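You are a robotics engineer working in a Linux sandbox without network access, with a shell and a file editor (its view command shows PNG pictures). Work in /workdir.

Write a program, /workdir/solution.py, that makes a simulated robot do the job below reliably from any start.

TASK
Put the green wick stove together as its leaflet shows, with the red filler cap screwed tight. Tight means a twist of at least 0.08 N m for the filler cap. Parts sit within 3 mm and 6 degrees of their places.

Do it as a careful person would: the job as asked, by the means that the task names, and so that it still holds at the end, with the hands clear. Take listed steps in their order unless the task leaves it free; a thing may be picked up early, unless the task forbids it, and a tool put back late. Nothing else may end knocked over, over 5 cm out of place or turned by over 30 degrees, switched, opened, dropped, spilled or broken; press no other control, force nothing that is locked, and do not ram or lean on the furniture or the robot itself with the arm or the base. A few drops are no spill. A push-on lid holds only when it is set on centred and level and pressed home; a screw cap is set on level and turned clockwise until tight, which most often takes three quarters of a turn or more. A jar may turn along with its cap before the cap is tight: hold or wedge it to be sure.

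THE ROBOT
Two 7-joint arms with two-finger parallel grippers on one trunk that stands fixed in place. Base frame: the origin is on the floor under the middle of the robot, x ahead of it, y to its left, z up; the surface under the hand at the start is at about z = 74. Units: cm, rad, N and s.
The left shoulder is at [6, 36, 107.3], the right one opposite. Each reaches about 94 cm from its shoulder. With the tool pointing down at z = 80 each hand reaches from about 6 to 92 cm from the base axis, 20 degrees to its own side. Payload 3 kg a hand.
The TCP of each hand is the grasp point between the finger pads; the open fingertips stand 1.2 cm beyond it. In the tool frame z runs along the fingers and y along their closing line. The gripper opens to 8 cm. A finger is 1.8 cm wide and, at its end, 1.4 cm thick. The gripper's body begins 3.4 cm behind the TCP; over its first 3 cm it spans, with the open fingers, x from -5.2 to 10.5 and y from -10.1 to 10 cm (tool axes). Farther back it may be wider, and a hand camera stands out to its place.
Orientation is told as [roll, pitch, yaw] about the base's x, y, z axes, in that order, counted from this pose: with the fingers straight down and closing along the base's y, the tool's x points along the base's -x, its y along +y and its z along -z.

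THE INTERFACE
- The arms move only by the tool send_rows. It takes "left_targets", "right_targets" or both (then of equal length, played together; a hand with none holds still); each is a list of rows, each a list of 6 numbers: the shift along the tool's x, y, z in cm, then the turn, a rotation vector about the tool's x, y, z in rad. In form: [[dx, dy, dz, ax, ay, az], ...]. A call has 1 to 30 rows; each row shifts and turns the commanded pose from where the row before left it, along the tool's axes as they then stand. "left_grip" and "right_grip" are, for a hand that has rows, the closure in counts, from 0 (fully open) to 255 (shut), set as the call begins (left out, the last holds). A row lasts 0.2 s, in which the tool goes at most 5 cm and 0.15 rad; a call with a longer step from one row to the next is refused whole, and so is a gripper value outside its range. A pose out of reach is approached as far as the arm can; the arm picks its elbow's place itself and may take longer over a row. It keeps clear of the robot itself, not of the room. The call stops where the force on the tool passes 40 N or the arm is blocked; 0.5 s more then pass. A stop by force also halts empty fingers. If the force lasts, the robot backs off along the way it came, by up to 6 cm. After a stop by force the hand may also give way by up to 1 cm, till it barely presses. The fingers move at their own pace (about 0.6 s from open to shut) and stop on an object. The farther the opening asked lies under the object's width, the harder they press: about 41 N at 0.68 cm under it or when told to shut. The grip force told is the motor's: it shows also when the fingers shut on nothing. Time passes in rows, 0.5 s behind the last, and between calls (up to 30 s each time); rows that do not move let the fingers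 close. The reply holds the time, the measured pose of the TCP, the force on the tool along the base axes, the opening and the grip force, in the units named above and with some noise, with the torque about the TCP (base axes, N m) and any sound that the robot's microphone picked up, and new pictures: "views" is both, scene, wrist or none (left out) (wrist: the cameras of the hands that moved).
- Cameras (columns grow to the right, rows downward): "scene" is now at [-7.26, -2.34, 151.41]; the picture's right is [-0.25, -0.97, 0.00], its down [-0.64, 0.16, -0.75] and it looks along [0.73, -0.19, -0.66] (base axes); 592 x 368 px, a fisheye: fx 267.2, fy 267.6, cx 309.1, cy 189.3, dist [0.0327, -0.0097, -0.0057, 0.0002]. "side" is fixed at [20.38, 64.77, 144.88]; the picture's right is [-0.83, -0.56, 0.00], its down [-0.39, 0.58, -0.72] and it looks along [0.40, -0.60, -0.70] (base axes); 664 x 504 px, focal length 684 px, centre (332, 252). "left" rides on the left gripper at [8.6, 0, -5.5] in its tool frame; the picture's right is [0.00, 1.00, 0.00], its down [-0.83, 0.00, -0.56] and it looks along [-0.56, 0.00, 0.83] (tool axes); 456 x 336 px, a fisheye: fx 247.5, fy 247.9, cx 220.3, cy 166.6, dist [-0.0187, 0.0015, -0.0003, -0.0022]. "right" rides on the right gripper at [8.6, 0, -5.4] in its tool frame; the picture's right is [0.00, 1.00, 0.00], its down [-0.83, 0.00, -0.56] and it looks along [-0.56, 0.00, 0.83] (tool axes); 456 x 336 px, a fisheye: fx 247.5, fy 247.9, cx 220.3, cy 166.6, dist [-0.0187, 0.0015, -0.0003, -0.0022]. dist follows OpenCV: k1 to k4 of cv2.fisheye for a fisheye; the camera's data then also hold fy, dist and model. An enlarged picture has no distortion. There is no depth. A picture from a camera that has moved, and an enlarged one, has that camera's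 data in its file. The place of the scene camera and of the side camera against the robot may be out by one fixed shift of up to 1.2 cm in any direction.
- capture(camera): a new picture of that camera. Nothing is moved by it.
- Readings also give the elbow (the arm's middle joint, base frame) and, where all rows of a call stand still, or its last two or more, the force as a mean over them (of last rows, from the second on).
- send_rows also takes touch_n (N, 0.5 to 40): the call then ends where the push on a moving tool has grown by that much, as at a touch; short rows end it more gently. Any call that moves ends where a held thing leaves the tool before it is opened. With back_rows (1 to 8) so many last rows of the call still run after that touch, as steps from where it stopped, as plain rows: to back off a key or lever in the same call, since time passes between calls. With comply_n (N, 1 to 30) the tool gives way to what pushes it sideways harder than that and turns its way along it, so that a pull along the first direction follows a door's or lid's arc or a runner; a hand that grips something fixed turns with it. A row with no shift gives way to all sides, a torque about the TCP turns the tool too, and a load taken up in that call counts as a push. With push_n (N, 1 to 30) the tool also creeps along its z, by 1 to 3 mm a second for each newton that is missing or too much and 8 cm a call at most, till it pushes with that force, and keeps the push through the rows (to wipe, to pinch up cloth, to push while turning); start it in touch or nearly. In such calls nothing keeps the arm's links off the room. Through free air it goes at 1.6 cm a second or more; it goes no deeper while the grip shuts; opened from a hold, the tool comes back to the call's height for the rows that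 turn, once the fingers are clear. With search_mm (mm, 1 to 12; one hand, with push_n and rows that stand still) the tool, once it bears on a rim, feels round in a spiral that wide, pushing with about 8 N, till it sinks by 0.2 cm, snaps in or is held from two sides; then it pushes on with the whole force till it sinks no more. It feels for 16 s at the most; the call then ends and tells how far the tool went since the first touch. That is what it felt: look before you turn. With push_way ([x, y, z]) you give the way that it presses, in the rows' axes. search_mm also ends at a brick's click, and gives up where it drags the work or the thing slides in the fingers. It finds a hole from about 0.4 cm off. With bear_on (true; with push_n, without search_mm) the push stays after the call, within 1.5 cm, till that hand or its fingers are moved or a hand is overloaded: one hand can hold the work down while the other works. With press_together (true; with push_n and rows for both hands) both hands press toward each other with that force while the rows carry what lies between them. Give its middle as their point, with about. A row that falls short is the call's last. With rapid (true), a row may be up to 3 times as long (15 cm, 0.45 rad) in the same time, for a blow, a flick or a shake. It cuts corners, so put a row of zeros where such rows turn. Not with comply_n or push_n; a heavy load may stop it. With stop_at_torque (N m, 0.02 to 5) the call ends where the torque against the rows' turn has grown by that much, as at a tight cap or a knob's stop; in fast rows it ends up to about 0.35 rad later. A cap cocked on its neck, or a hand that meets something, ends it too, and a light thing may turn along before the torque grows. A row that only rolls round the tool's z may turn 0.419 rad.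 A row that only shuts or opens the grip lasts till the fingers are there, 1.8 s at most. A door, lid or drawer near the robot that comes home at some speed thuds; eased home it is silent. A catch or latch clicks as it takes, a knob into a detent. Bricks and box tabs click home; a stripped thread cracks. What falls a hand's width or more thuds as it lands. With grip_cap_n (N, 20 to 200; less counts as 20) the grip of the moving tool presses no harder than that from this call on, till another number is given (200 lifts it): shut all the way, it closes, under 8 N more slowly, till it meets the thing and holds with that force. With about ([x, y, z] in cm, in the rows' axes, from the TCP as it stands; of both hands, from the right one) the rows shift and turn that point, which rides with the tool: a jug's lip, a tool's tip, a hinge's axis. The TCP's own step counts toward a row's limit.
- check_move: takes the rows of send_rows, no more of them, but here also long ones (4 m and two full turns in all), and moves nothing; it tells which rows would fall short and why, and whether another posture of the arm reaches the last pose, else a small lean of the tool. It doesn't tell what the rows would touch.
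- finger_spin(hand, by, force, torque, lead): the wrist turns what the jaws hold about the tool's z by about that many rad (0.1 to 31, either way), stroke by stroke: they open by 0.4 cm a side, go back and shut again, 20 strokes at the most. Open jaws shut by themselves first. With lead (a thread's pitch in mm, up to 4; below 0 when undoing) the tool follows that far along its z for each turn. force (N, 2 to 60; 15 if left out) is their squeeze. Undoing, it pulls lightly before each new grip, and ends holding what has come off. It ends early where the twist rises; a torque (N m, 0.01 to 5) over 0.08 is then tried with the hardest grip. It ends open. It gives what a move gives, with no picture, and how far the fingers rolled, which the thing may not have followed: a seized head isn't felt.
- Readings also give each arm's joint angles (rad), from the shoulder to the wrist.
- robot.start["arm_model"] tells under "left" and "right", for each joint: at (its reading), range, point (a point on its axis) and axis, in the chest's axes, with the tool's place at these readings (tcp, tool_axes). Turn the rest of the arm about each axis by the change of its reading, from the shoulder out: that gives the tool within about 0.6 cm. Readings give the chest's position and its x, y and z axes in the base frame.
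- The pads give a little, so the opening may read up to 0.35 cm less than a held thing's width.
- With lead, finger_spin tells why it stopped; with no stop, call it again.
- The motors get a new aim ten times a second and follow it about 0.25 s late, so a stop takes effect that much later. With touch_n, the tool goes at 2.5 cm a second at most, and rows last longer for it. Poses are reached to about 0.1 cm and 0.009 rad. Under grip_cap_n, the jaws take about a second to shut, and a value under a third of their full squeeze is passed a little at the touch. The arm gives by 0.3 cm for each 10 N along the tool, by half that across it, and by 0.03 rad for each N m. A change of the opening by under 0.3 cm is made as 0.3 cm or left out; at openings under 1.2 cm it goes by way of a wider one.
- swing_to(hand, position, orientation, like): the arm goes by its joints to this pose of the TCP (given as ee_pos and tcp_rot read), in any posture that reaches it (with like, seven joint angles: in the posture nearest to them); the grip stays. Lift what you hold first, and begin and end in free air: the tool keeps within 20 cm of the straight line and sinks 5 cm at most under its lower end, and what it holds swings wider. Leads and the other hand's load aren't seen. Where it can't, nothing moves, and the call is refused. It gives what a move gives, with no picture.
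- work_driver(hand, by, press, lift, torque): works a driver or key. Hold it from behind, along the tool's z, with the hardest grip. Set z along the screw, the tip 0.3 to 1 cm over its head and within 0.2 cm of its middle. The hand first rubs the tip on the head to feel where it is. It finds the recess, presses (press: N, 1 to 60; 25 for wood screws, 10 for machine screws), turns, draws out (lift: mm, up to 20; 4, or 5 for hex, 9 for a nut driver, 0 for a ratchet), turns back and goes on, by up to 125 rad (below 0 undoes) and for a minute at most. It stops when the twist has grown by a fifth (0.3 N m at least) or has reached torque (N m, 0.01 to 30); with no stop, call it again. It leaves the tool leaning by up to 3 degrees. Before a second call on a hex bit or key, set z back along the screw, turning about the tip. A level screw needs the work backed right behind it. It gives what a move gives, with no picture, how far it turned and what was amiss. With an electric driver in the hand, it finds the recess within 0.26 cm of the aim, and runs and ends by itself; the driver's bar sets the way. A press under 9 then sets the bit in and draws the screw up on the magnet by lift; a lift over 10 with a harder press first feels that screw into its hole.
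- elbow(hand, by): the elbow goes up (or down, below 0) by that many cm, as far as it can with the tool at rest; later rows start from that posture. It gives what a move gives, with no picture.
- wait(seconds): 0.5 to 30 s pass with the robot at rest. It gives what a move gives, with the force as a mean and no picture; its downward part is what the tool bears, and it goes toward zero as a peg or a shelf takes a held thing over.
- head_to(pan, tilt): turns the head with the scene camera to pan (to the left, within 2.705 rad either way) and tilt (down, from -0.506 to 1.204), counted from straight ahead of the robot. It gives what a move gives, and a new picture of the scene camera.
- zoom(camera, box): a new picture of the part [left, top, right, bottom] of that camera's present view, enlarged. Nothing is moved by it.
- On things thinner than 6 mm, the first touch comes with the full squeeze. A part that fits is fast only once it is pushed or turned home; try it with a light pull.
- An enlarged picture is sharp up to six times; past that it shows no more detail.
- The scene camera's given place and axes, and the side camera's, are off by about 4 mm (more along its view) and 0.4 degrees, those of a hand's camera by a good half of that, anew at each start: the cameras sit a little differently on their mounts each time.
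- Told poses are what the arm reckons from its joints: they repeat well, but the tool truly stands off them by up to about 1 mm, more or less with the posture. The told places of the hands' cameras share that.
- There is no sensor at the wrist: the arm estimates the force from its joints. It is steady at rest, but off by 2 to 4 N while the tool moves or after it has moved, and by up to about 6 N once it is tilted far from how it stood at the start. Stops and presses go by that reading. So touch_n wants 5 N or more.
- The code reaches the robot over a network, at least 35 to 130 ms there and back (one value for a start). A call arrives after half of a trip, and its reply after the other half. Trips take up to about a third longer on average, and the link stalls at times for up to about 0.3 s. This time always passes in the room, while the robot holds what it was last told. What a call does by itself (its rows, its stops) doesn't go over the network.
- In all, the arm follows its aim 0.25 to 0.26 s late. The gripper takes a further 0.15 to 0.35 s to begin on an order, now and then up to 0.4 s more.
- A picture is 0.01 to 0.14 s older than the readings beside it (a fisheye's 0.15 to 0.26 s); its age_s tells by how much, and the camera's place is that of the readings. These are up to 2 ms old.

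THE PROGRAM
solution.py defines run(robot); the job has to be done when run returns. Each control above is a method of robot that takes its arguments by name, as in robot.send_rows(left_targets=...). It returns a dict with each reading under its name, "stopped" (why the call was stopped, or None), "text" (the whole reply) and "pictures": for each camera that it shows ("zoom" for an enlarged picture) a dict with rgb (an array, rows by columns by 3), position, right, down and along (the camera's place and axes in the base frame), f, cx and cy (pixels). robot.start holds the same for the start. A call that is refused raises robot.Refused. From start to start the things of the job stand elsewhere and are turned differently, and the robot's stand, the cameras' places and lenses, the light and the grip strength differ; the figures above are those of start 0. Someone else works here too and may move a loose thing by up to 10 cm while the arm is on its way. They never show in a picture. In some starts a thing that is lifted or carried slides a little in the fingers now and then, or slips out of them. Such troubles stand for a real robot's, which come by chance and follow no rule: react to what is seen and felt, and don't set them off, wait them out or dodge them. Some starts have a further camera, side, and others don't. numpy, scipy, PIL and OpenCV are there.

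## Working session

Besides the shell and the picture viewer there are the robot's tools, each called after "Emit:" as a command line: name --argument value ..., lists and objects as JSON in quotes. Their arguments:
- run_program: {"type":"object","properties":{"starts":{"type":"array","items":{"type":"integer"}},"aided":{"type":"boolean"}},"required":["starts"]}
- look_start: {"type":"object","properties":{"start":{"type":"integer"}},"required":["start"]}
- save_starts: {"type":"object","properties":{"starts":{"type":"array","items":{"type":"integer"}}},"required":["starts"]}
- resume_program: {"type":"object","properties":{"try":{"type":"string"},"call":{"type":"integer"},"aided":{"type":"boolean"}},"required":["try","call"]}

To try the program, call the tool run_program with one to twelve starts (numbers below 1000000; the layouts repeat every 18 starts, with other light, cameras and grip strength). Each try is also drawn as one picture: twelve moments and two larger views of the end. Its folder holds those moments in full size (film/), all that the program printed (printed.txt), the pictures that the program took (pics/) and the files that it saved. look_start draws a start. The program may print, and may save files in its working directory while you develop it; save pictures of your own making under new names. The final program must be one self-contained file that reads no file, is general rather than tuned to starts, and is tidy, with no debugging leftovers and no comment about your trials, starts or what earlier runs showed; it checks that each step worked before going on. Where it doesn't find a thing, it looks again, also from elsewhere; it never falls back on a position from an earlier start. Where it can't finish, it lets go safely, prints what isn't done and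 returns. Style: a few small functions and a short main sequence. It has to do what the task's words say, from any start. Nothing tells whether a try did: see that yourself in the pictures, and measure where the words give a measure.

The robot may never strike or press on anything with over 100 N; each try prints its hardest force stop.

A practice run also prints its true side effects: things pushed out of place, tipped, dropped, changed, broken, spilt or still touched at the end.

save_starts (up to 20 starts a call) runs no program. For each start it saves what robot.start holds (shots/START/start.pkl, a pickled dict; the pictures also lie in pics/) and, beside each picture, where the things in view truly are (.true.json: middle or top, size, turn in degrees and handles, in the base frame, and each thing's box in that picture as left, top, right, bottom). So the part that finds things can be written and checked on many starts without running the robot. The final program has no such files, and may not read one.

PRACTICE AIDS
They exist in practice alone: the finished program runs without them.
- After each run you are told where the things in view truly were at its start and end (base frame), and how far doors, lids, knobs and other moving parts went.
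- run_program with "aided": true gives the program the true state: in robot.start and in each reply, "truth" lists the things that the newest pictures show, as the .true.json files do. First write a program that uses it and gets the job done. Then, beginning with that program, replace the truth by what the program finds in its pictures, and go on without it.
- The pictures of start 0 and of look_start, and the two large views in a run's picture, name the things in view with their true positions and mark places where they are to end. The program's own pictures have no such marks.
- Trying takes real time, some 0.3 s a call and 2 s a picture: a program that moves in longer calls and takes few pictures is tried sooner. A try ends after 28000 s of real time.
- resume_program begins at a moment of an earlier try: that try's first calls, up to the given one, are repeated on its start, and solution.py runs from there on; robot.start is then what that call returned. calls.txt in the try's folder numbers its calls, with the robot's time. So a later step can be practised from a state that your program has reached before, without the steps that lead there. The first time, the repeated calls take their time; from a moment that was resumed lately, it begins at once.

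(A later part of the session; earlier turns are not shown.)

```bash
cd /workdir; diff -r src src_030 | grep -v "^[<>]" | head -40; cat z_dev_clean.py; echo ------; diff z_dev_clean.py src/z_dev.py
```

```text
diff -r src/f_work.py src_030/f_work.py
13,14c13,14
---
24,25d23
73,74c71,72
---
79c77
---
87,133d84
217,231d167
301,320d236
359,360c275,277
---
diff -r src/z_dev.py src_030/z_dev.py
72,74c72
---
98,121d95


# DEV
import time as _t, pickle as _pk, os as _os, traceback as _tb
np.set_printoptions(precision=2, suppress=True, linewidth=200)
_S = dict(bench=None, n=0, calls=0, truth={}, f=None, depth=0)
def _log(*a):
    if _S['f'] is None: _S['f'] = open('log.txt', 'w')
    b = _S['bench']
    print(f"[{_S['calls']} {b.link.readings['time_s'] if b else 0:.0f}s]", *a, file=_S['f'], flush=True)
_NAMES = {id(BASE): 'stove base', id(CAP): 'filler cap', id(RING): 'burner ring', id(INNER): 'inner chimney', id(OUTER): 'outer chimney', id(SHIELD): 'heat shield', id(LEG): 'stove leg', id(SUPPORT): 'pan support', id(BOARD): 'stove parts board', id(LEAFLET): 'stove leaflet'}
def _cmp(shape, pose, views):
    c = apply(pose, shape.middle[None])[0]; out = f'{c} tilt {np.degrees(tilt_of(pose)):.1f}'
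    T = [t for v in views for t in (v.truth or []) if t['name'] == _NAMES[id(shape)]][::-1]
    if T:
        t = min(T, key=lambda t: round(norm(c - t['centre']), 0))
        if shape is SUPPORT: c = min((apply(pose @ spin(a), np.array([[.9, 0, 1.2]]))[0] for a in THIRDS), key=lambda c: norm(c - t['centre']))
        out += f" err {c - t['centre']} true tilt {t['tilt']}"
    return out
def _draw(shape, pose, views, tag):
    ims = []
    for v in views[-4:]:
        im = v.rgb.copy(); _, px, _, sh = edges(shape, pose, v, 1, v.screens); px = px[sh & v.covers(px)]
        for x, y in np.rint(px).astype(int): im[y:y + 2, x:x + 2] = (0, 255, 255) if shape is CAP else (255, 0, 255)
        ims.append(cv2.resize(im, (456, 456)))
    _S['n'] += 1; _os.makedirs('o', exist_ok=True)
    cv2.imwrite(f"o/{_S['n']:03d}_{tag}.jpg", np.hstack(ims)[..., ::-1]); return _S['n']
def _keep(n, shape, views, extra):
    nm = {id(s): k for k, s in globals().items() if isinstance(s, Shape)}
    _pk.dump(dict(shape=nm[id(shape)], views=[dict(call=v.call, f=v.f, centre=v.centre, pose=v.pose, tint=v.tint, detail=v.detail, truth=v.truth, png=cv2.imencode('.png', v.rgb)[1], screens=[(nm.get(id(s)) or float(2 * s.blocks[0][1][1]), p) for s, p in v.screens]) for v in views], **extra), open(f'o/{n:03d}.pkl', 'wb'))
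_call = Link.call
def call(self, control, **k):
    r = _call(self, control, **k); _S['calls'] += 1; _S['last'] = r
    if r.get('stopped'): _log('   stop', control, str(r['stopped']).replace('the force on the tool changed by as much as was asked; the commanded pose now', 'TOUCH').split(' lies')[0][:110], [r.get(h + '_force') for h in ('left', 'right') if h + '_targets' in k])
    if control == 'check_move' and 'fall short' in r['text']: _log('   check', r['text'][-260:].replace('\n', ' | '))
    if control == 'finger_spin': _log('   spin', r[k['hand'] + '_ee_pos'], r[k['hand'] + '_force'], ' | '.join(l for l in r['text'].split('\n') if not l.startswith(('left_', 'right_', 'chest', 'head', 'time_s'))))
    elif 'sound' in r['text'].lower() or 'heard' in r['text'].lower(): _log('   sound', [l for l in r['text'].split('\n') if 'sound' in l.lower() or 'heard' in l.lower()])
    return r
Link.call = call
_vi = View.__init__
def vi(self, picture, *a):
    _vi(self, picture, *a); self.rgb = picture['rgb']; self.truth = _S['last'].get('truth'); self.call = _S['calls']
View.__init__ = vi
_search, _settle, _refit = search, settle, refit
def _note(shape, views, r, doubt, poses, start=None):
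    who = _tb.extract_stack()[-3].name.replace('fit_nearby', 'inspect'); n = _draw(shape, r[1], views, who); poses = poses.reshape(-1, 4, 4)
    if who != 'spot' or len(views) < 3: _keep(n, shape, views, dict(who=who, pose=r[1], merit=r[0], doubt=doubt, start=start, poses=poses.astype(np.float32) if len(poses) < 3000 else None))
    _log(f'  #{n} {who} {_NAMES[id(shape)]} {r[0]:.2f}', _cmp(shape, r[1], views))
def search(shape, views, poses, doubt, count=4):
    _S['depth'] += 1; r = _search(shape, views, poses, doubt, count); _S['depth'] -= 1
    if not _S['depth']: _note(shape, views, r, doubt, poses)
    return r
def refit(shape, views, pose, poses, doubt, *a):
    _S['depth'] += 1; r = _refit(shape, views, pose, poses, doubt, *a); _S['depth'] -= 1
    _note(shape, views, r, doubt, poses, pose); return r
def settle(shape, views, pose, doubt):
    r = _settle(shape, views, pose, doubt)
    if not _S['depth']:
        who = _tb.extract_stack()[-2].name; n = _draw(shape, r[1], views[-1:], who) if len(views) == 1 else 0
        if n: _keep(n, shape, views, dict(who=who, pose=r[1], merit=r[0], doubt=doubt, start=pose))
        if n: _log(f'  #{n} {who} {_NAMES[id(shape)]} {r[0]:.2f}', _cmp(shape, r[1], views[-1:]))
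    return r
def _wrap(name, after=None):
    f = globals()[name]
    def g(*a, **k):
        t = _t.process_time(); r = f(*a, **k)
        _log(name, *(after(a, r) if after else ())); return r
    globals()[name] = g
def _ang(arm, p):
    l, w, h = arm.angles(p); return f'{place_of(p)} lean {np.degrees(norm(l)):.0f} heading {np.degrees(h):.0f} wound {w:.1f}'
_wrap('calibrate', lambda a, r: (a[1].name, place_of(a[1].error), np.degrees(turn_of(a[1].error)), a[1].tint, place_of(r), np.degrees(turn_of(r)[2]).round(2)))
_wrap('plan_push', lambda a, r: (a[2], _ang(a[1], r[0]), 'shift', r[1]))
_wrap('push_clear')
_wrap('plan', lambda a, r: (a[1], 'NO WAY') if not r else (a[1], r[0].side, 'final' if r[3] else 'spot', 'grip', place_of(r[1]), np.degrees(tilt_of(r[1] @ DOWN)).round(), 'pick', _ang(r[0], a[0].poses[a[1]] @ r[1]), 'place', _ang(r[0], r[2] @ r[1])))
_wrap('examine', lambda a, r: ('foot in tool', place_of(a[1].held), 'axis', a[1].held[:3, 2], 'opening', a[1].reading('opening')))
_wrap('is_seated', lambda a, r: (a[1], r, place_of(inv(a[0].poses['base']) @ a[0].poses[a[1]])))
_wrap('let_go'); _wrap('recover'); _wrap('survey')
_bi = Bench.__init__
def bi(self, robot): _bi(self, robot); _S['bench'] = self
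Bench.__init__ = bi
_ti = Trouble.__init__
def ti(self, *a): _ti(self, *a); _log('TROUBLE', *a)
Trouble.__init__ = ti
_run = run
def run(robot):
    try: _run(robot)
    except Exception: _log('CRASH', _tb.format_exc()); print('CRASH')
    _log('END', _S['bench'].mounted, f'{_t.process_time():.0f}cpu')
_DROP = ()
_drive = Arm.drive
def drive(self, target, step=4.0, **k):
    if self.holding in _DROP and self.holding not in _S.setdefault('dropped', []) and 'travel' in [f.name for f in _tb.extract_stack()]:
        _S['dropped'].append(self.holding); rng = np.random.default_rng(int(1000 * self.link.readings['time_s']))
        _drive(self, frame((*rng.normal(size=2) * 0.8, rng.uniform(2, 11))) @ self.pose, 3.0); self.grip(3); _log('   test drop')
        return 'the held thing left the tool (test)'
    return _drive(self, target, step, **k)
Arm.drive = drive
------
97a98,121
> ORDER = ('burner ring', 'inner chimney')
> _drive2 = Arm.drive
> def drive(self, target, step=4.0, **k):
>     if self.holding == 'inner chimney' and self.holding not in _S.setdefault('toppled', []) and 'insert' in [f.name for f in _tb.extract_stack()]:
>         _S['toppled'].append(self.holding); rng = np.random.default_rng(int(1000 * self.link.readings['time_s']))
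>         _drive2(self, lift(-3.0) @ self.pose @ pitch(0.55 if rng.random() < .5 else -0.5), 3.0); self.grip(8); _log('   test topple')
>         return 'the held thing left the tool (test)'
>     return _drive2(self, target, step, **k)
> Arm.drive = drive
> _carry, _slides, _room = carry, slides, make_room
> def carry(bench, name, views, choices):
>     if 'chimney' in name and tilt_of(bench.poses[name]) > 0.8 and _S.setdefault('pushed', 0) < 2:
>         _S['force'] = True; return False
>     return _carry(bench, name, views, choices)
> def slides(bench, arm, name, shifts):
>     c = _slides(bench, arm, name, shifts)
>     if _S.get('force'):
>         along = abs(unit(shifts[-1]) @ bench.poses[name][:3, 2]) > 0.7
>         c = np.where(np.isfinite(c), 20 * (along != (_S['pushed'] == 0)) - 0.6 * np.minimum(norm(shifts, axis=1), 12), np.inf)
>     return c
> def make_room(bench, name):
>     if not _S.get('force'): return _room(bench, name)
>     try: push_clear(bench, name)
>     finally: _S['force'] = False; _S['pushed'] += 1
```

```bash
cd /workdir; cat src/a_geometry.py
```

```text
"""Assembles the wick stove in the order of its leaflet.

Every part is known by its shape. Its pose is found by fitting that shape to
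the edges in enlarged pictures: on the table, in the hand and on the stove.
Poses are 4 x 4 frames, lengths are in cm, and a part's origin is the middle
of its foot, with z toward its top.
"""
import functools

import cv2
import numpy as np
from numpy.linalg import inv, norm
from scipy.spatial import cKDTree
from scipy.spatial.transform import Rotation

TABLE = 74.0
BOARD_TOP = TABLE + 0.9
UP = np.array([0.0, 0.0, 1.0])
DOWN = np.diag([-1.0, 1.0, -1.0, 1.0])
THIRDS = np.radians([0, 120, 240])
DICE = np.random.default_rng(0)


class Trouble(Exception):
    """A step did not go as planned."""


# ---------------------------------------------------------------- frames

def frame(at=(0, 0, 0), turn=(0, 0, 0)):
    """The frame (or frames) at a place, turned by a rotation vector."""
    at, turn = np.broadcast_arrays(np.asarray(at, float), np.asarray(turn, float))
    pose = np.zeros(at.shape[:-1] + (4, 4))
    pose[..., :3, :3] = Rotation.from_rotvec(np.array(turn).reshape(-1, 3)).as_matrix().reshape(at.shape + (3,))
    pose[..., :3, 3] = at
    pose[..., 3, 3] = 1
    return pose


def spin(angle):
    return frame(turn=np.multiply.outer(angle, UP))


def pitch(angle):
    return frame(turn=np.multiply.outer(angle, [0, 1, 0]))


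def lift(height):
    return frame(np.multiply.outer(height, UP))


def apply(pose, points):
    return points @ pose[..., :3, :3].swapaxes(-1, -2) + pose[..., None, :3, 3]


def nudge(pose, change, pivot):
    """Shifts a pose and turns it about one of its own points, along the base axes."""
    middle = pose[..., :3, :3] @ pivot + pose[..., :3, 3]
    return frame(middle + change[..., :3], change[..., 3:6]) @ frame(-middle) @ pose


def turn_of(pose):
    return Rotation.from_matrix(pose[..., :3, :3]).as_rotvec()


def tilt_of(pose):
    return np.arccos(np.clip(pose[..., 2, 2], -1, 1))


def place_of(pose):
    return pose[..., :3, 3]


def respin(pose, like, turns):
    """Of the poses that look the same, the one that is turned most like another."""
    options = pose @ spin(turns)
    return options[np.einsum("nij,ij->n", options[:, :3, :3], like[:3, :3]).argmax()]


def unit(vectors):
    return vectors / (norm(vectors, axis=-1, keepdims=True) + 1e-9)


def around(angles, radius=1.0):
    return radius * np.stack([np.cos(angles), np.sin(angles), 0 * angles], -1)


def spaced(start, end, step):
    """Evenly spaced points between two, ends included."""
    return np.linspace(start, end, int(np.ceil(norm(np.subtract(end, start)) / step)) + 1)


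# ---------------------------------------------------------------- shapes

class Shape:
    """A body as the wires that show as edges, the solids that hide them, and a cloud of its surface."""

    def __init__(self, colour, step=0.25):
        self.colour, self.step = colour, step
        self.wires = np.zeros((0, 7))
        self.cloud = np.zeros((0, 3))
        self.cones, self.blocks = [], []

    def middle(self):
        return UP * self.cloud[:, 2].max() / 2

    def sample(self):
        return np.random.default_rng(0).permutation(self.cloud)[:40]

    def radius(self):
        return norm(self.cloud - self.middle, axis=1).max()

    def wire(self, points, tangents, thickness=0.0):
        """An edge; one with a thickness shows as its two flanks."""
        tangents = np.broadcast_to(unit(tangents), points.shape)
        for side in {thickness, -thickness}:
            self.wires = np.r_[self.wires, np.c_[points, tangents, np.full(len(points), side)]]
        return self

    def circle(self, radius, z, thickness=0.0, at=(0, 0, 0)):
        angles = np.linspace(0, 2 * np.pi, int(np.clip(6.3 * radius / self.step, 16, 90)), endpoint=False)
        return self.wire(around(angles, radius) + at + z * UP, around(angles + np.pi / 2), thickness)

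    def flanks(self, radius, low, high, at=(0, 0, 0), step=None):
        return self.wire(spaced(low * UP, high * UP, step or self.step) + at, UP, radius)

    def turned(self, *profile, at=(0, 0, 0)):
        """A surface of revolution through points (radius, z)."""
        for start, end in zip(profile, profile[1:]):
            self.cones.append((*at[:2], *start, *end))
            for radius, z in spaced(start, end, 2 * self.step):
                angles = np.linspace(0, 2 * np.pi, int(3.2 * radius / self.step) + 1, endpoint=False)
                self.cloud = np.r_[self.cloud, around(angles, radius) + at + z * UP]
        return self

    def block(self, low, high, pose=np.eye(4)):
        self.blocks.append((inv(pose), np.array(low, float), np.array(high, float)))
        sides = [spaced(a, b, 2 * self.step) for a, b in zip(low, high)]
        grid = np.stack(np.meshgrid(*sides), -1).reshape(-1, 3)
        outer = (grid == low) | (grid == high)
        self.cloud = np.r_[self.cloud, apply(pose, grid[outer.any(1)])]
        on_edge = outer.sum(1) == 2
        return self.wire(apply(pose, grid[on_edge]), ~outer[on_edge] @ pose[:3, :3].T)

    def outline(self, eye, stride=1):
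        """Points and directions of the edges as seen from an eye in the shape's own frame."""
        points, tangents, thickness = np.split(self.wires[::stride], [3, 6], axis=1)
        sight = eye - points
        sight = sight - (sight * tangents).sum(-1, keepdims=True) * tangents
        sine = np.clip(thickness / (norm(sight, axis=-1, keepdims=True) + 1e-9), -0.99, 0.99)
        sight = unit(sight)
        return points + thickness * (np.sqrt(1 - sine ** 2) * np.cross(tangents, sight) + sine * sight), tangents

    def hides(self, points, eye):
        """Which points lie behind the shape for an eye, all in the shape's own frame."""
        ray = unit(eye - points) + 1e-6
        start = points + 0.12 * ray
        hidden = np.zeros(start.shape[:-1], bool)
        slope = ray[..., 0] / ray[..., 2], ray[..., 1] / ray[..., 2]
        for x, y, r0, z0, r1, z1 in self.cones:
            u, v = (start[..., i] - c + (z0 - start[..., 2]) * slope[i] for i, c in enumerate((x, y)))
            du, dv, dr = (z1 - z0) * slope[0], (z1 - z0) * slope[1], r1 - r0
            a, b = du * du + dv * dv - dr * dr + 1e-12, u * du + v * dv - (r0 - 0.01) * dr
            square = b * b - a * (u * u + v * v - (r0 - 0.01) ** 2)
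            for sign in (1, -1):
                along = (sign * np.sqrt(np.abs(square)) - b) / a
                ahead = (z0 + along * (z1 - z0) - start[..., 2]) * ray[..., 2] > 0
                hidden |= (square > 0) & (along > 0) & (along < 1) & ahead
        for into, low, high in self.blocks:
            origin, way = apply(into, start), ray @ into[:3, :3].T
            a, b = (low + 0.01 - origin) / way, (high - 0.01 - origin) / way
            enter, leave = np.maximum(np.minimum(a, b).max(-1), 0), np.maximum(a, b).min(-1)
            hidden |= (enter < leave) & (leave < norm(eye - start, axis=-1))
        return hidden

    def gaps(self, poses, cloud):
        """The distance from each of the shape's blocks to the nearest point of a cloud, for each pose."""
        gaps = []
        for into, low, high in self.blocks:
            local = apply((frame(-(low + high) / 2) @ into @ inv(poses)).astype(np.float32), cloud.astype(np.float32))
            outside = np.maximum(np.abs(local) - ((high - low) / 2).astype(np.float32), 0)
            gaps.append(np.sqrt(np.einsum("...i,...i", outside, outside).min(-1, initial=400)))
        return np.stack(gaps, -1)


SOCKETS = around(THIRDS, 8.0)
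NECK = np.array([-7.4, 0, 0])


def base_shape():
    shape = Shape("green", 0.3).turned((9.55, 0), (9.55, 4.2), (8.9, 4.9), (2, 5), (2, 6.9), (3.4, 6.9), (3.4, 7.2),
                                       (1.1, 7.2), (1.1, 8.4), (0.8, 8.8), (0, 8.8))
    shape.circle(8.8, 4.33, 0.7).circle(3.4, 7.2).circle(0.8, 8.8)
    for at in SOCKETS:
        shape.turned((1.05, 5), (1.05, 7.2), (0.8, 7.2), (0.62, 7), at=at)
        shape.circle(1.05, 7.2, at=at).circle(0.62, 7, at=at).flanks(1.05, 5.6, 7, at=at)
    return shape.turned((0.95, 5), (0.95, 6.2), (0, 6.2), at=NECK).circle(0.73, 6.27, at=NECK)


def support_shape():
    shape = Shape("dark").turned((5.3, 0), (5.3, 0.6), (7.4, 0.6), (7.4, 0))
    for z in (0, 0.6):
        shape.circle(5.28, z).circle(7.43, z)
    for at, angle in zip(SOCKETS, THIRDS):
        shape.turned((0.45, 0), (0.45, 0.6), (1.2, 0.6), (1.2, 0), at=at)
        shape.circle(1.2, 0, at=at).circle(1.2, 0.6, at=at).circle(0.45, 0.6, at=at)
        shape.block((3.6, -0.3, 0.6), (7.35, 0.3, 2.4), spin(angle + np.pi))
    flat = shape.wires[:, :2]
    joints = (norm(flat, axis=1) < 7.44) & (norm(flat[:, None] - SOCKETS[:, :2], axis=-1).min(1) < 1.21)
    shape.wires = shape.wires[~joints]
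    return shape


def tube_shape(colour, radius, height):
    return Shape(colour).turned((radius, 0), (radius, height)).flanks(radius, 0.4, height - 0.4)


@functools.lru_cache(maxsize=None)
def hand_shape(opening):
    """The gripper at an opening, in the tool frame; the first four blocks are its fingers."""
    shape = Shape("dark", 50)
    for side in (np.eye(4), spin(np.pi)):
        shape.block((-0.9, opening / 2, -0.9), (0.9, opening / 2 + 1.5, 1.2), side)
        shape.block((-1.05, opening / 2, -3.4), (1.05, opening / 2 + 2.7, -0.9), side)
    shape.block((-2.2, -10.2, -4.6), (2.2, 10.2, -3.4)).block((-3.2, -10.2, -10.5), (3.2, 10.2, -4.6))
    shape.block((6, -2.2, -10.5), (10.7, 2.2, -3.4)).block((-5.2, -4, -11), (-3, 4, -5.5))
    return shape.block((-7, -7, -26), (7, 7, -10.5))


BASE = base_shape()
CAP = (Shape("red", 0.12).turned((1.44, 0), (1.44, 1.7), (0, 1.7))
       .circle(1.45, 0.03).circle(1.43, 1.68).flanks(1.45, 0.1, 1.6))
RING = (Shape("brass").turned((5.4, 0), (5.4, 1.1), (5.2, 1.1), (5.2, 0.4), (2.48, 0.4), (2.48, 1.0), (2.3, 1.3),
                              (2.1, 0.4), (1.57, 0.4), (1.57, 2.16), (1.39, 2.4), (1.16, 2.4), (1.16, 0))
        .circle(5.3, 1.0, 0.2).circle(2.48, 1.0).circle(1.57, 2.18).circle(1.16, 2.4))
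INNER = (Shape("holes").turned((1.9, 0), (1.9, 8.26), (0, 8.5)).flanks(1.9, 0.4, 7.8)
         .circle(1.9, 0.1, 0.1).circle(1.9, 8.1, 0.1).circle(1.95, 8.26))
OUTER = tube_shape("holes", 2.75, 9.2).circle(2.75, 0.14, 0.12).circle(2.75, 9.1, 0.12)
SHIELD = tube_shape("blue", 4.9, 10.4).circle(4.87, 0.1, 0.08).circle(4.85, 10.28, 0.13)
LEG = (Shape("rod", 0.12).turned((0.6, 0), (0.6, 14), (0.35, 14), (0.35, 14.7), (0.11, 15.2))
       .flanks(0.6, 0.2, 13.8, step=0.5).circle(0.6, 0).circle(0.6, 14).circle(0.1, 15.2)
       .flanks(0.34, 14.1, 14.7, step=0.06))
SUPPORT = support_shape()
RACK = np.array([(-10.4, -40.4, 0), (-5.9, -23, 2.8)])
BOARD = Shape("wood", 0.75).block((-12.25, -43, -0.9), (12.25, 43, 0)).block(*RACK)
LEAFLET = Shape("paper", 0.75).block((0, -21, 0), (0.1, 21, 28.2), frame((-9.65, 0, 0), (0, 0.35, 0)))


# ---------------------------------------------------------------- parts

ROUND = np.radians(np.arange(0, 360, 15))
LEANS = (0, 12, -12, 24, -24, 35, -35, 45, -45)
STEEP_LEANS = (60, -60, 72, -72, 90, -90, 112, -112, 135, -135)


def holds(at, leans=LEANS, backs=(0, 0.3, 0.6), turns=(0,)):
    """Tool poses on a part: leaning about the closing line, and drawn back a little from the grasp point."""
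    return [frame(at) @ spin(turn) @ pitch(np.radians(lean)) @ DOWN @ lift(-back)
            for turn in turns for lean in leans for back in backs]


class Part:
    """How a kind of part is gripped and where it belongs, in the frame of the stove's base."""

    def __init__(self, shape, width, grips, seats, stages, steepest=36, turns=ROUND):
        self.shape, self.width, self.turns = shape, width, turns
        self.seats = frame(np.reshape(seats, (-1, 3)))
        self.stages = stages
        self.steepest = np.radians(steepest)
        self.approach, self.release = min(width + 2.4, 8.0), width + 1.0
        grips = np.array(grips)
        self.grips = grips[hand_shape(self.approach).gaps(grips, shape.cloud).min(-1) > 0.15]
        self.leans = tilt_of(self.grips @ DOWN)
        off = place_of(self.grips) - place_of(grips[0])
        off_middle = np.abs(place_of(self.grips)[:, 2] - shape.middle[2]) / shape.radius
        self.weakness = norm(off[:, :2], axis=1) + np.where(self.leans < 0.8, np.maximum(off[:, 2], 0), off_middle)
        self.bounds = Shape(None, 50).block(shape.cloud.min(0), shape.cloud.max(0))


def side_holds(heights, backs):
    return [hold for height in heights for hold in holds(height * UP, STEEP_LEANS, backs)]


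def rod_holds(heights, leans):
    """Holds on a rod that lies on the ground: the fingers' lowest corner reaches 0.4 cm past its axis."""
    backs = 1.2 + (0.9 * np.abs(np.cos(np.radians(leans))) - 0.4) / np.abs(np.sin(np.radians(leans)))
    return [holds(height * UP, [lean], [back])[0] for height in heights for lean, back in zip(leans, backs)]


def tube_holds(height):
    by_top = holds((height - 2.0) * UP, backs=(0, 0.5)) + holds((height - 1.3) * UP, backs=(0, 0.6))
    return by_top + side_holds((1.0, height / 2, height - 1.0), (0, 0.7))


CAP_HOLDS = holds(1.5 * UP, LEANS + STEEP_LEANS[:4]) + side_holds((0.85,), (0.3, 0.6))
LEG_HOLDS = holds(12.4 * UP, backs=(0, 0.5)) + rod_holds((12,), (45, -45)) + rod_holds((1, 4, 7, 10, 13), STEEP_LEANS)
RIB_HOLDS = holds((-5.5, 0, 2.15), LEANS[:5], (0, 0.3), turns=(np.pi / 2, -np.pi / 2))
PARTS = {
    "filler cap": Part(CAP, 2.8, CAP_HOLDS, NECK + 5 * UP, (2.6,), 1),
    "burner ring": Part(RING, 3.1, holds(2.7 * UP, LEANS[:5]), 7.2 * UP, (3.0,)),
    "inner chimney": Part(INNER, 4.0, tube_holds(8.5), 7.6 * UP, (3.4,)),
    "outer chimney": Part(OUTER, 5.8, tube_holds(9.2), 7.6 * UP, (10.2, 2.0)),
    "heat shield": Part(SHIELD, 0.3, holds((0, 4.85, 10.5), turns=(0, np.pi)), 7.6 * UP, (11.0, 2.0)),
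    "pan support": Part(SUPPORT, 3.8, RIB_HOLDS, 19 * UP, (2.6,), turns=THIRDS),
}
LEGS = ("first leg", "second leg", "third leg")
PARTS.update(dict.fromkeys(LEGS, Part(LEG, 1.2, LEG_HOLDS, SOCKETS + 5 * UP, (3.8,), 46)))
RACK_HOLES = np.array([[-8.15, y, 0] for y in (-25.9, -31.7, -37.5)])
ORDER = ("filler cap", "burner ring", "inner chimney", "outer chimney", "heat shield", *LEGS, "pan support")
```

```bash
cd /workdir; cat src/c_robot.py src/d_bench.py
```

```text
# ---------------------------------------------------------------- the robot

def camera_pose(picture):
    pose = frame(picture["position"])
    pose[:3, :3] = Rotation.from_matrix(np.array([picture[axis] for axis in ("right", "down", "along")]).T).as_matrix()
    return pose


class Link:
    """The robot, with its newest readings."""

    def __init__(self, robot):
        self.robot, self.readings = robot, dict(robot.start)

    def call(self, control, **arguments):
        try:
            reply = getattr(self.robot, control)(**arguments)
        except self.robot.Refused as refusal:
            raise Trouble(f"{control} was refused: {refusal}") from refusal
        self.readings.update(reply)
        return reply


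class Camera:
    """A fisheye camera, with what has been learnt of its mount and its colour cast."""

    def __init__(self, link, name):
        self.link, self.name = link, name
        self.lens = link.robot.start["pictures"][name]
        self.error, self.tint = np.eye(4), np.zeros(2)

    def enlarge(self, pose, points, margin):
        """A view of some points and a margin in cm about them, the camera being at a pose."""
        lens, local = self.lens, apply(inv(pose @ self.error), points)
        angle = np.arctan2(norm(local[:, :2], axis=1), local[:, 2])
        bent = angle * np.polyval([*lens["dist"][::-1], 1], np.minimum(angle, 1.2) ** 2)
        pixels = lens["f"] * bent[:, None] * unit(local[:, :2]) + [lens["cx"], lens["cy"]]
        border = lens["f"] * margin / norm(local, axis=1, keepdims=True)
        size = lens["rgb"].shape[1::-1]
        low, high = np.clip((pixels - border).min(0), 0, size), np.clip((pixels + border).max(0), 0, size)
        if (high - low).min() < 12:
            raise Trouble("the place to look at is out of view")
        picture = self.link.call("zoom", camera=self.name, box=[*low.tolist(), *high.tolist()])["pictures"]["zoom"]
        return View(picture, camera_pose(picture) @ self.error, points.mean(0), self.tint)


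class Arm:
    """One arm: what it can reach, and its moves."""

    def __init__(self, link, side):
        self.link, self.side = link, side
        self.sign = 1 if side == "left" else -1
        self.shoulder = np.array([6.0, 36.0 * self.sign, 107.3])
        self.rest = frame((36, 50 * self.sign, 112)) @ DOWN
        self.camera = Camera(link, side)
        self.mount = inv(self.pose) @ camera_pose(self.camera.lens)
        self.holding = self.held = self.source = None

    def reading(self, name):
        return self.link.readings[f"{self.side}_{name}"]

    @property
    def pose(self):
        return frame(self.reading("ee_pos"), Rotation.from_euler("xyz", self.reading("tcp_rot")).as_rotvec()) @ DOWN

    @property
    def hand(self):
        return hand_shape(round(max(self.reading("opening"), 0.0), 1))

    @property
    def grips(self):
        """Whether the fingers press on something as wide as the part that they should hold."""
        width = PARTS[self.holding].width
        return self.reading("finger_force") > 4 and abs(self.reading("opening") - width) < max(0.5 * min(width, 1), 0.17)

    def wrist(self, poses):
        """Where the middle of the wrist stands for tool poses."""
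        axis = poses[..., :3, 2]
        flange = place_of(poses) - 20.7 * axis
        outward = flange - self.shoulder
        return flange - 8.8 * unit(outward - (outward * axis).sum(-1, keepdims=True) * axis)

    def angles(self, poses):
        """The tool's lean, the wrist's turn from the middle of its range, and the heading that goes with that."""
        lean = unit(np.cross(poses[..., :3, 2], UP)) * tilt_of(poses @ DOWN)[..., None]
        level = frame(turn=-lean) @ poses @ DOWN
        outward = place_of(poses) - self.shoulder
        middle = np.arctan2(outward[..., 1], outward[..., 0]) - self.sign * np.pi / 4
        wound = (np.arctan2(level[..., 1, 0], level[..., 0, 0]) - middle + np.pi) % (2 * np.pi) - np.pi
        return lean, wound, middle + wound

    def strain(self, poses, rise=0.0):
        """What tool poses cost the arm if it must also rise from them; infinite where it can't take them."""
        lean, wound, _ = self.angles(poses)
        lean = norm(lean, axis=-1)
        stretch = np.array([norm(self.wrist(lift(up) @ poses) - self.shoulder, axis=-1) for up in (0.0, rise)])
        cost = 1.5 * lean + 0.04 * wound ** 2 + 0.12 * np.maximum(stretch.max(0) - 66, 0)
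        fits = (lean < 0.86) & (np.abs(wound) < 2.6) & (stretch.max(0) < 71) & (stretch.min(0) > 22)
        return np.where(fits, cost, np.inf)

    def path(self, start, end, step=4.0, turn=0.13):
        """Tool poses along the straight way between two, turning within the wrist's range."""
        lean, _, heading = self.angles(np.array([start, end]))
        swing = norm(lean[1] - lean[0]) + abs(heading[1] - heading[0])
        count = int(max(norm(place_of(end) - place_of(start)) / step, swing / turn)) + 2
        place, lean, heading = (np.linspace(*ends, count) for ends in ((place_of(start), place_of(end)), lean, heading))
        return frame(place, lean) @ spin(heading) @ DOWN

    def rows(self, poses):
        steps = inv(poses[:-1]) @ poses[1:]
        return np.c_[place_of(steps), turn_of(steps)].tolist()

    def can_pass(self, poses):
        """Whether the robot reckons that the tool can go through these poses."""
        legs = [self.path(start, end, 200, 1.2)[1:] for start, end in zip([self.pose, *poses], poses)]
        reply = self.link.call("check_move", **{f"{self.side}_targets": self.rows(np.concatenate([[self.pose], *legs]))})
        return "fall short" not in reply["text"]

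    def drive(self, target, step=4.0, **options):
        """Moves toward a pose; gives why the arm stopped early, if it did."""
        rows = self.rows(self.path(self.pose, target, step))
        for first in range(0, len(rows), 30):
            stopped = self.link.call("send_rows", **{f"{self.side}_targets": rows[first:first + 30]}, **options)["stopped"]
            if stopped:
                return stopped
        return None

    def move(self, target, step=4.0):
        stopped = self.drive(target, step)
        miss = inv(target) @ self.pose
        if stopped or norm(place_of(miss)) > 0.8 or norm(turn_of(miss)) > 0.06:
            raise Trouble(f"the {self.side} hand did not get there: {stopped or 'out of reach'}")

    def feel(self, target, step=0.25):
        """Creeps toward a pose; tells whether it touched something on the way."""
        return bool(self.drive(target, step, touch_n=6))

    def tuck_elbow(self):
        """At rest, brings the elbow back over the shoulder, out of the head camera's way."""
        self.link.call("swing_to", hand=self.side, position=place_of(self.rest).tolist(), orientation=[0, 0, 0],
                       like=[-0.44 * self.sign, -0.72, 0, 2.6, 0, 1.26, -0.44 * self.sign])

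    def grip(self, opening):
        counts = int(np.clip(round(255 * (1 - opening / 8)), 0, 255))
        self.link.call("send_rows", **{f"{self.side}_targets": [[0] * 6], f"{self.side}_grip": counts})


# ---------------------------------------------------------------- the bench

FIXTURES = {"board": BOARD, "leaflet": LEAFLET, "base": BASE}
LOOSE = (1, 1, 1, 0.3, 0.3, 0.3)
SNUG = (0.3, 0.3, 0.3, 0.05, 0.05, 0.05)
LEVEL = (1, 1, 0.005, 0.001, 0.001, 0.3)
SURE = {CAP: 0.65, RING: 0.6, INNER: 0.73, OUTER: 0.68, SHIELD: 0.6, LEG: 0.6, SUPPORT: 0.55}


def shape_of(name):
    return FIXTURES[name] if name in FIXTURES else PARTS[name].shape


def grounded(shape, poses):
    """Poses shifted so that the shape's middle is over the origin and its lowest point at height 0."""
    poses = frame(-place_of(poses)) @ poses @ frame(-shape.middle)
    return lift(-apply(poses, shape.cloud)[..., 2].min(-1)) @ poses


@functools.lru_cache(maxsize=None)
def rests(shape):
    """The ways in which a shape may rest on the origin."""
    if shape is BASE or shape is LEAFLET:
        return spin(np.radians(np.arange(-180, 180, 10) if shape is BASE else np.arange(-40, 41, 5)))
    tips = {CAP: (28, 90), INNER: (14, 90), OUTER: (14, 90), SHIELD: (90,), LEG: (77, 90, 103)}.get(shape, ())
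    ways = [spin(np.radians(np.arange(0, 120, 10)))] if shape is SUPPORT else [] if shape is LEG else [[np.eye(4)]]
    ways += [spin(ROUND if tip > 45 else ROUND[::3]) @ pitch(np.radians(tip)) for tip in tips]
    return grounded(shape, np.concatenate(ways))


def grid(middle, spans, step):
    sides = [spaced(centre - span, centre + span, step) for centre, span in zip(middle, spans)]
    return np.stack(np.meshgrid(*sides), -1).reshape(-1, 3)


class Bench:
    """The robot's arms and cameras, and where it believes things to be."""

    def __init__(self, robot):
        self.link = Link(robot)
        self.arms = [Arm(self.link, side) for side in ("left", "right")]
        self.head = Camera(self.link, "scene")
        self.poses = {}
        self.mounted = []
        self.tight = False

    def middle(self, name):
        return apply(self.poses[name], shape_of(name).middle[None])[0]

    def bodies(self, but=()):
        """Shapes and poses of the things that stand about."""
        held = [arm.holding for arm in self.arms]
        return [(shape_of(name), pose) for name, pose in self.poses.items() if name not in (*but, *held)]

    def cloud(self, near, within, but=()):
        cloud = np.concatenate([np.zeros((0, 3))] + [apply(pose, shape.cloud) for shape, pose in self.bodies(but)])
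        return cloud[(norm((cloud - near)[:, :2], axis=1) < within) & (cloud[:, 2] > BOARD_TOP - 0.1)]

    def ground(self, points):
        """The height of the board or the table under points."""
        if "board" not in self.poses:
            return np.full(points.shape[:-1], BOARD_TOP)
        on_board = (np.abs(apply(inv(self.poses["board"]), points)[..., :2]) < BOARD.cloud.max(0)[:2]).all(-1)
        return np.where(on_board, BOARD_TOP, TABLE)

    def guesses(self, name, middle, spans, step):
        """Resting poses of a thing all over a patch, where no other thing is known to be."""
        shape, places = shape_of(name), grid(middle, (*spans, 0), step)
        places[:, 2] = TABLE if shape is LEAFLET else self.ground(places)
        if name in LEGS:
            on_board = apply(inv(self.poses["board"]), places)[:, :2]
            places[((on_board > RACK[0, :2]) & (on_board < RACK[1, :2])).all(-1), 2] += RACK[1, 2]
        for other, pose in self.bodies(but=(name, "board")):
            taken = cKDTree(apply(pose, np.r_[other.cloud, other.cloud * [0.4, 0.4, 1]])[:, :2])
            room = 4 if other is LEAFLET else min(shape.cloud[:, 0].max() - 0.3, 3.5)
            places = places[taken.query(places[:, :2])[0] > room]
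        return (frame(places)[:, None] @ rests(shape)).reshape(-1, 4, 4)

    def headroom(self, name, pose):
        """How far a thing's lowest point is above the ground; below zero where it is surely under it."""
        points = apply(pose, shape_of(name).cloud)
        heights, ground = points[:, 2], self.ground(points)
        return max((heights - ground).min(), 0) + min(heights.min() - ground.min(), 0)

    def note(self, name, pose):
        """Keeps a thing's pose, resting it on the ground if it is about there."""
        headroom = self.headroom(name, pose)
        self.poses[name] = lift(-headroom) @ pose if headroom < 0.5 else pose

    def free_seats(self, name):
        """The places on the stove where a part may go."""
        taken = [place_of(self.poses[other]) for other in self.mounted if PARTS[other] is PARTS[name]]
        seats = self.poses["base"] @ PARTS[name].seats
        return seats[[all(norm(place_of(seat) - place) > 3 for place in taken) for seat in seats]]

    def shift_base(self, pose):
        for name in self.mounted:
            self.poses[name] = pose @ inv(self.poses["base"]) @ self.poses[name]
        self.poses["base"] = pose

    # ---- moving about

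    def crowding(self, arm, poses, opening, cloud):
        """What tool poses cost for coming near things; infinite where the hand would touch one."""
        hand = hand_shape(opening)
        corners = apply(poses, hand.cloud)
        gaps = hand.gaps(poses, cloud)
        wrist = arm.wrist(poses)
        fingers = gaps[:, :4].min(-1)
        body = np.minimum(gaps[:, 4:].min(-1), norm(cloud - wrist[:, None], axis=-1).min(-1, initial=20) - 8)
        clear = (fingers > 0.1) & (body > 0.4) & ((corners[..., 2] - self.ground(corners)).min(-1) > 0.15)
        cost = 0.15 / np.clip(fingers, 0.1, 2) + 1.2 / np.clip(body, 0.1, 4)
        return np.where(clear & (wrist[:, 2] > BOARD_TOP + 8), cost, np.inf)

    def cost(self, arm, poses, opening, rise, but=()):
        """What it costs to have the tool at each of many poses."""
        flat = poses.reshape(-1, 4, 4)
        cost = arm.strain(flat, rise)
        fit = np.isfinite(cost)
        if fit.any():
            cloud = self.cloud(place_of(flat[fit]).mean(0), 30, but)
            cloud = cloud[cloud[:, 2] > place_of(flat[fit])[:, 2].min() - 7]
            cost[fit] += in_batches(lambda batch: self.crowding(arm, batch, opening, cloud), flat[fit], 50)
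        return cost.reshape(poses.shape[:-2])

    def travel(self, arm, target):
        """Takes the tool up, across and down to a pose, no higher than it must go to pass over things."""
        if target is not arm.rest:
            self.park(self.other_arm(arm))
        start, cloud = arm.pose, self.cloud(place_of(target), 200)
        for height in np.arange(min(start[2, 3], target[2, 3]), 125, 1.5):
            ends = [lift(max(height - pose[2, 3], 0)) @ pose for pose in (start, target)]
            way = arm.path(*ends, 3, 0.25)
            near = cloud[cloud[:, 2] > height - 22]
            near = near[cKDTree(place_of(way)[:, :2]).query(near[:, :2])[0] < 25]
            gap = min(arm.hand.gaps(way, near).min(), apply(way, arm.hand.cloud)[..., 2].min() - BOARD_TOP)
            if arm.holding:
                bounds, load = PARTS[arm.holding].bounds, way @ arm.held
                gap = min(gap, bounds.gaps(load, near).min() - 1, apply(load, bounds.cloud)[..., 2].min() - BOARD_TOP - 1)
            if gap > 2.5:
                break
        for pose in (*ends, target):
            if np.abs(inv(pose) @ arm.pose - np.eye(4)).max() > 0.03:
                arm.move(pose, 3.0 if arm.holding else 4.0)

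    def park(self, *arms):
        for arm in arms:
            if norm(place_of(arm.pose) - place_of(arm.rest)) > 2:
                self.travel(arm, arm.rest)
                arm.tuck_elbow()

    def nearest_arm(self, point):
        return self.arms[int(point[1] < self.poses["base"][1, 3])]

    def other_arm(self, arm):
        return self.arms[arm is self.arms[0]]

    # ---- looking

    def look(self, arm, name, pose=None, margin=1.5, share=0.75):
        """A hand camera's view of a thing, with what may hide it."""
        self.link.call("wait", seconds=0.5)
        points = apply(self.poses[name] if pose is None else pose, shape_of(name).cloud)
        view = arm.camera.enlarge(arm.pose @ arm.mount, points, margin)
        view.screens, view.share = [(arm.hand, arm.pose)] + self.bodies(but=(name,)), share
        if arm.holding not in (None, name):
            view.screens.append((shape_of(arm.holding), arm.pose @ arm.held))
        return view

    def hidden(self, name, points, eyes):
        """The share of some points that other things hide from each eye."""
        hidden = np.zeros((len(eyes), len(points)), bool)
        for shape, pose in self.bodies(but=(name,)):
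            if norm(apply(pose, shape.middle[None]) - points.mean(0)) < shape.radius + 20:
                hidden |= shape.hides(apply(inv(pose), points), apply(inv(pose), eyes)[:, None])
        return hidden.mean(1)

    def visit(self, arm, name, earlier=(), distance=9.0):
        """Takes a hand camera to where it sees a thing well, away from where earlier views were taken."""
        shape, middle = shape_of(name), self.middle(name)
        points = apply(self.poses[name], shape.cloud[::len(shape.cloud) // 25])
        aside = unit(np.cross(middle - arm.shoulder, UP))
        away = max(points[:, 2].max() - middle[2], shape.radius) + distance
        poses = np.concatenate([frame(middle, lean * aside) @ spin(ROUND) @ DOWN @ lift(-away - further)
                                for lean in (-0.35, 0, 0.25, 0.5) for further in (0, 6)])
        eyes = place_of(poses @ arm.mount)
        cost = self.cost(arm, poses, 8.0, 0.0) + 4 * self.hidden(name, points, eyes)
        cost += 0.04 * norm(eyes - middle, axis=1) + 0.1 * np.abs(arm.angles(poses)[2] - arm.angles(arm.pose)[2])
        for view in earlier:
            cost += 0.2 * np.maximum(13 - norm((eyes - view.eye)[:, :2], axis=1), 0)
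        if not np.isfinite(cost.min()):
            raise Trouble(f"no hand gets a view of the {name}")
        self.travel(arm, poses[cost.argmin()])

    def views_of(self, arm, name, distances=(9.0, 9.0), margin=2.0, earlier=()):
        views = []
        for distance in distances:
            self.visit(arm, name, [*earlier, *views], distance)
            views.append(self.look(arm, name, margin=margin))
        return views

    def head_views(self, points, margin, pan=0.0):
        """Views of the head camera about some points, with the arms out of the way."""
        self.park(*self.arms)
        pose = camera_pose(self.link.call("head_to", pan=pan, tilt=0.9)["pictures"]["scene"])
        return [self.head.enlarge(pose, point[None], margin) for point in points]
```

View /workdir/runs/034_start2/film.png

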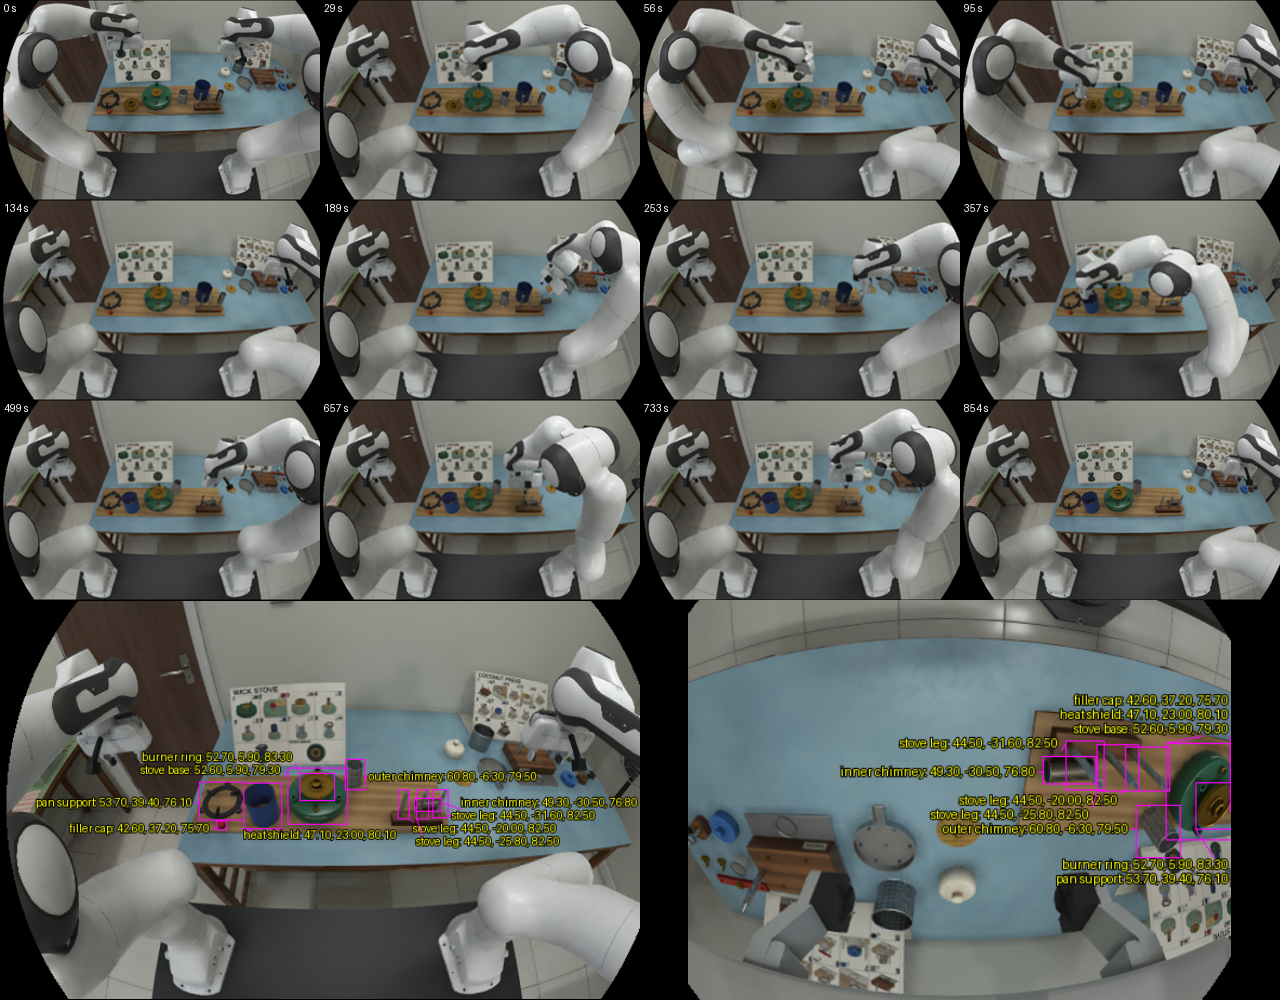

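```bash
cd /workdir; sed -n 300,314p runs/034_start2/calls.txt | cut -c1-420; ls runs/034_start2/film; grep -n "" runs/034_start2/log.txt | tail -40 | cut -c1-220
```

```text
300 484.0 s wait
301 484.1 s zoom
302 496.6 s check_move
303 498.2 s send_rows
304 499.1 s send_rows
305 504.7 s send_rows
306 505.6 s send_rows
307 511.2 s send_rows
308 513.5 s send_rows
309 514.4 s send_rows
310 517.2 s send_rows
311 518.6 s send_rows
312 519.6 s send_rows
313 521.4 s send_rows
314 522.2 s send_rows
00_0s.png
01_29s.png
02_56s.png
03_95s.png
04_134s.png
05_189s.png
06_253s.png
07_357s.png
08_499s.png
09_657s.png
10_733s.png
11_854s.png
131:[360 624s]   #72 inspect inner chimney 0.76 [ 49.02 -28.45  76.81] tilt 88.9 err [-0.08  0.05  0.01] true tilt 90
132:[360 624s]   #73 inspect inner chimney 0.76 [ 49.01 -28.45  76.81] tilt 88.8 err [-0.09  0.05  0.01] true tilt 90
133:[360 624s] is_seated inner chimney False [ -3.72 -30.27   1.9 ]
134:[360 624s] plan inner chimney NO WAY
135:[361 624s] plan_push inner chimney [ 48.6  -21.07  77.83] lean 23 heading 186 wound 2.1 shift [ 0.76 -6.96 -0.  ]
136:[366 653s]    stop send_rows stopped in row 8 (right hand): TOUCH [[2.3, -0.4, 0.4]]
137:[369 658s] push_clear
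138:[379 670s]   #74 inspect inner chimney 0.76 [ 49.06 -28.79  76.8 ] tilt 89.0 err [-0.04  0.01 -0.  ] true tilt 90
139:[379 670s]   #75 inspect inner chimney 0.77 [ 49.06 -28.79  76.8 ] tilt 89.0 err [-0.04  0.01  0.  ] true tilt 90
140:[379 670s]   #76 inspect inner chimney 0.76 [ 49.06 -28.8   76.79] tilt 88.8 err [-0.04  0.   -0.01] true tilt 90
141:[379 670s] is_seated inner chimney False [ -3.64 -30.6    1.9 ]
142:[379 670s] plan inner chimney NO WAY
143:[380 670s] plan_push inner chimney [ 48.7  -21.41  77.83] lean 23 heading 186 wound 2.1 shift [ 0.72 -6.96 -0.  ]
144:[385 698s]    stop send_rows stopped in row 8 (right hand): TOUCH [[1.7, 2.2, 3.0]]
145:[388 703s] push_clear
146:[398 714s]   #77 inspect inner chimney 0.77 [ 49.12 -29.05  76.86] tilt 88.7 err [-0.08  0.05  0.06] true tilt 90
147:[398 714s]   #78 inspect inner chimney 0.77 [ 49.12 -29.05  76.85] tilt 88.6 err [-0.08  0.05  0.05] true tilt 90
148:[398 714s]   #79 inspect inner chimney 0.76 [ 49.12 -29.05  76.84] tilt 88.5 err [-0.08  0.05  0.04] true tilt 90
149:[398 714s] is_seated inner chimney False [ -3.56 -30.85   1.91]
150:[398 714s] plan inner chimney NO WAY
151:[399 714s] plan_push inner chimney [ 48.79 -21.65  77.86] lean 23 heading 186 wound 2.1 shift [ 0.69 -6.97 -0.  ]
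152:[405 742s]    stop send_rows stopped in row 9 (right hand): TOUCH [[1.2, 0.7, -0.1]]
153:[408 747s] push_clear
154:[418 760s]   #80 inspect inner chimney 0.77 [ 49.16 -29.52  76.86] tilt 89.0 err [-0.04  0.08 -0.04] true tilt 90
155:[418 760s]   #81 inspect inner chimney 0.76 [ 49.16 -29.52  76.86] tilt 88.8 err [-0.04  0.08 -0.04] true tilt 90
156:[418 760s]   #82 inspect inner chimney 0.76 [ 49.16 -29.52  76.86] tilt 88.9 err [-0.04  0.08 -0.04] true tilt 90
157:[418 760s] is_seated inner chimney False [ -3.48 -31.32   1.9 ]
158:[418 760s] plan inner chimney NO WAY
159:[419 760s] plan_push inner chimney [ 48.89 -22.14  77.82] lean 23 heading 185 wound 2.1 shift [ 0.5  -5.48 -0.  ]
160:[424 789s]    stop send_rows stopped in row 9 (right hand): TOUCH [[3.1, -1.4, 1.4]]
161:[427 794s] push_clear
162:[437 806s]   #83 inspect inner chimney 0.79 [ 49.2  -30.01  76.83] tilt 89.0 err [-0.1   0.09  0.03] true tilt 90
163:[437 806s]   #84 inspect inner chimney 0.78 [ 49.2  -30.02  76.81] tilt 88.8 err [-0.1   0.08  0.01] true tilt 90
164:[437 806s]   #85 inspect inner chimney 0.79 [ 49.2  -30.02  76.81] tilt 88.7 err [-0.1   0.08  0.01] true tilt 90
165:[437 806s] is_seated inner chimney False [ -3.45 -31.82   1.9 ]
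166:[437 806s] plan inner chimney NO WAY
167:[438 806s] plan_push inner chimney [ 48.91 -22.63  77.82] lean 23 heading 185 wound 2.1 shift [ 0.51 -5.48 -0.  ]
168:[444 835s]    stop send_rows stopped in row 8 (right hand): TOUCH [[2.5, -0.1, 1.7]]
169:[447 840s] push_clear
170:[451 854s] END ['burner ring'] 197cpu
```

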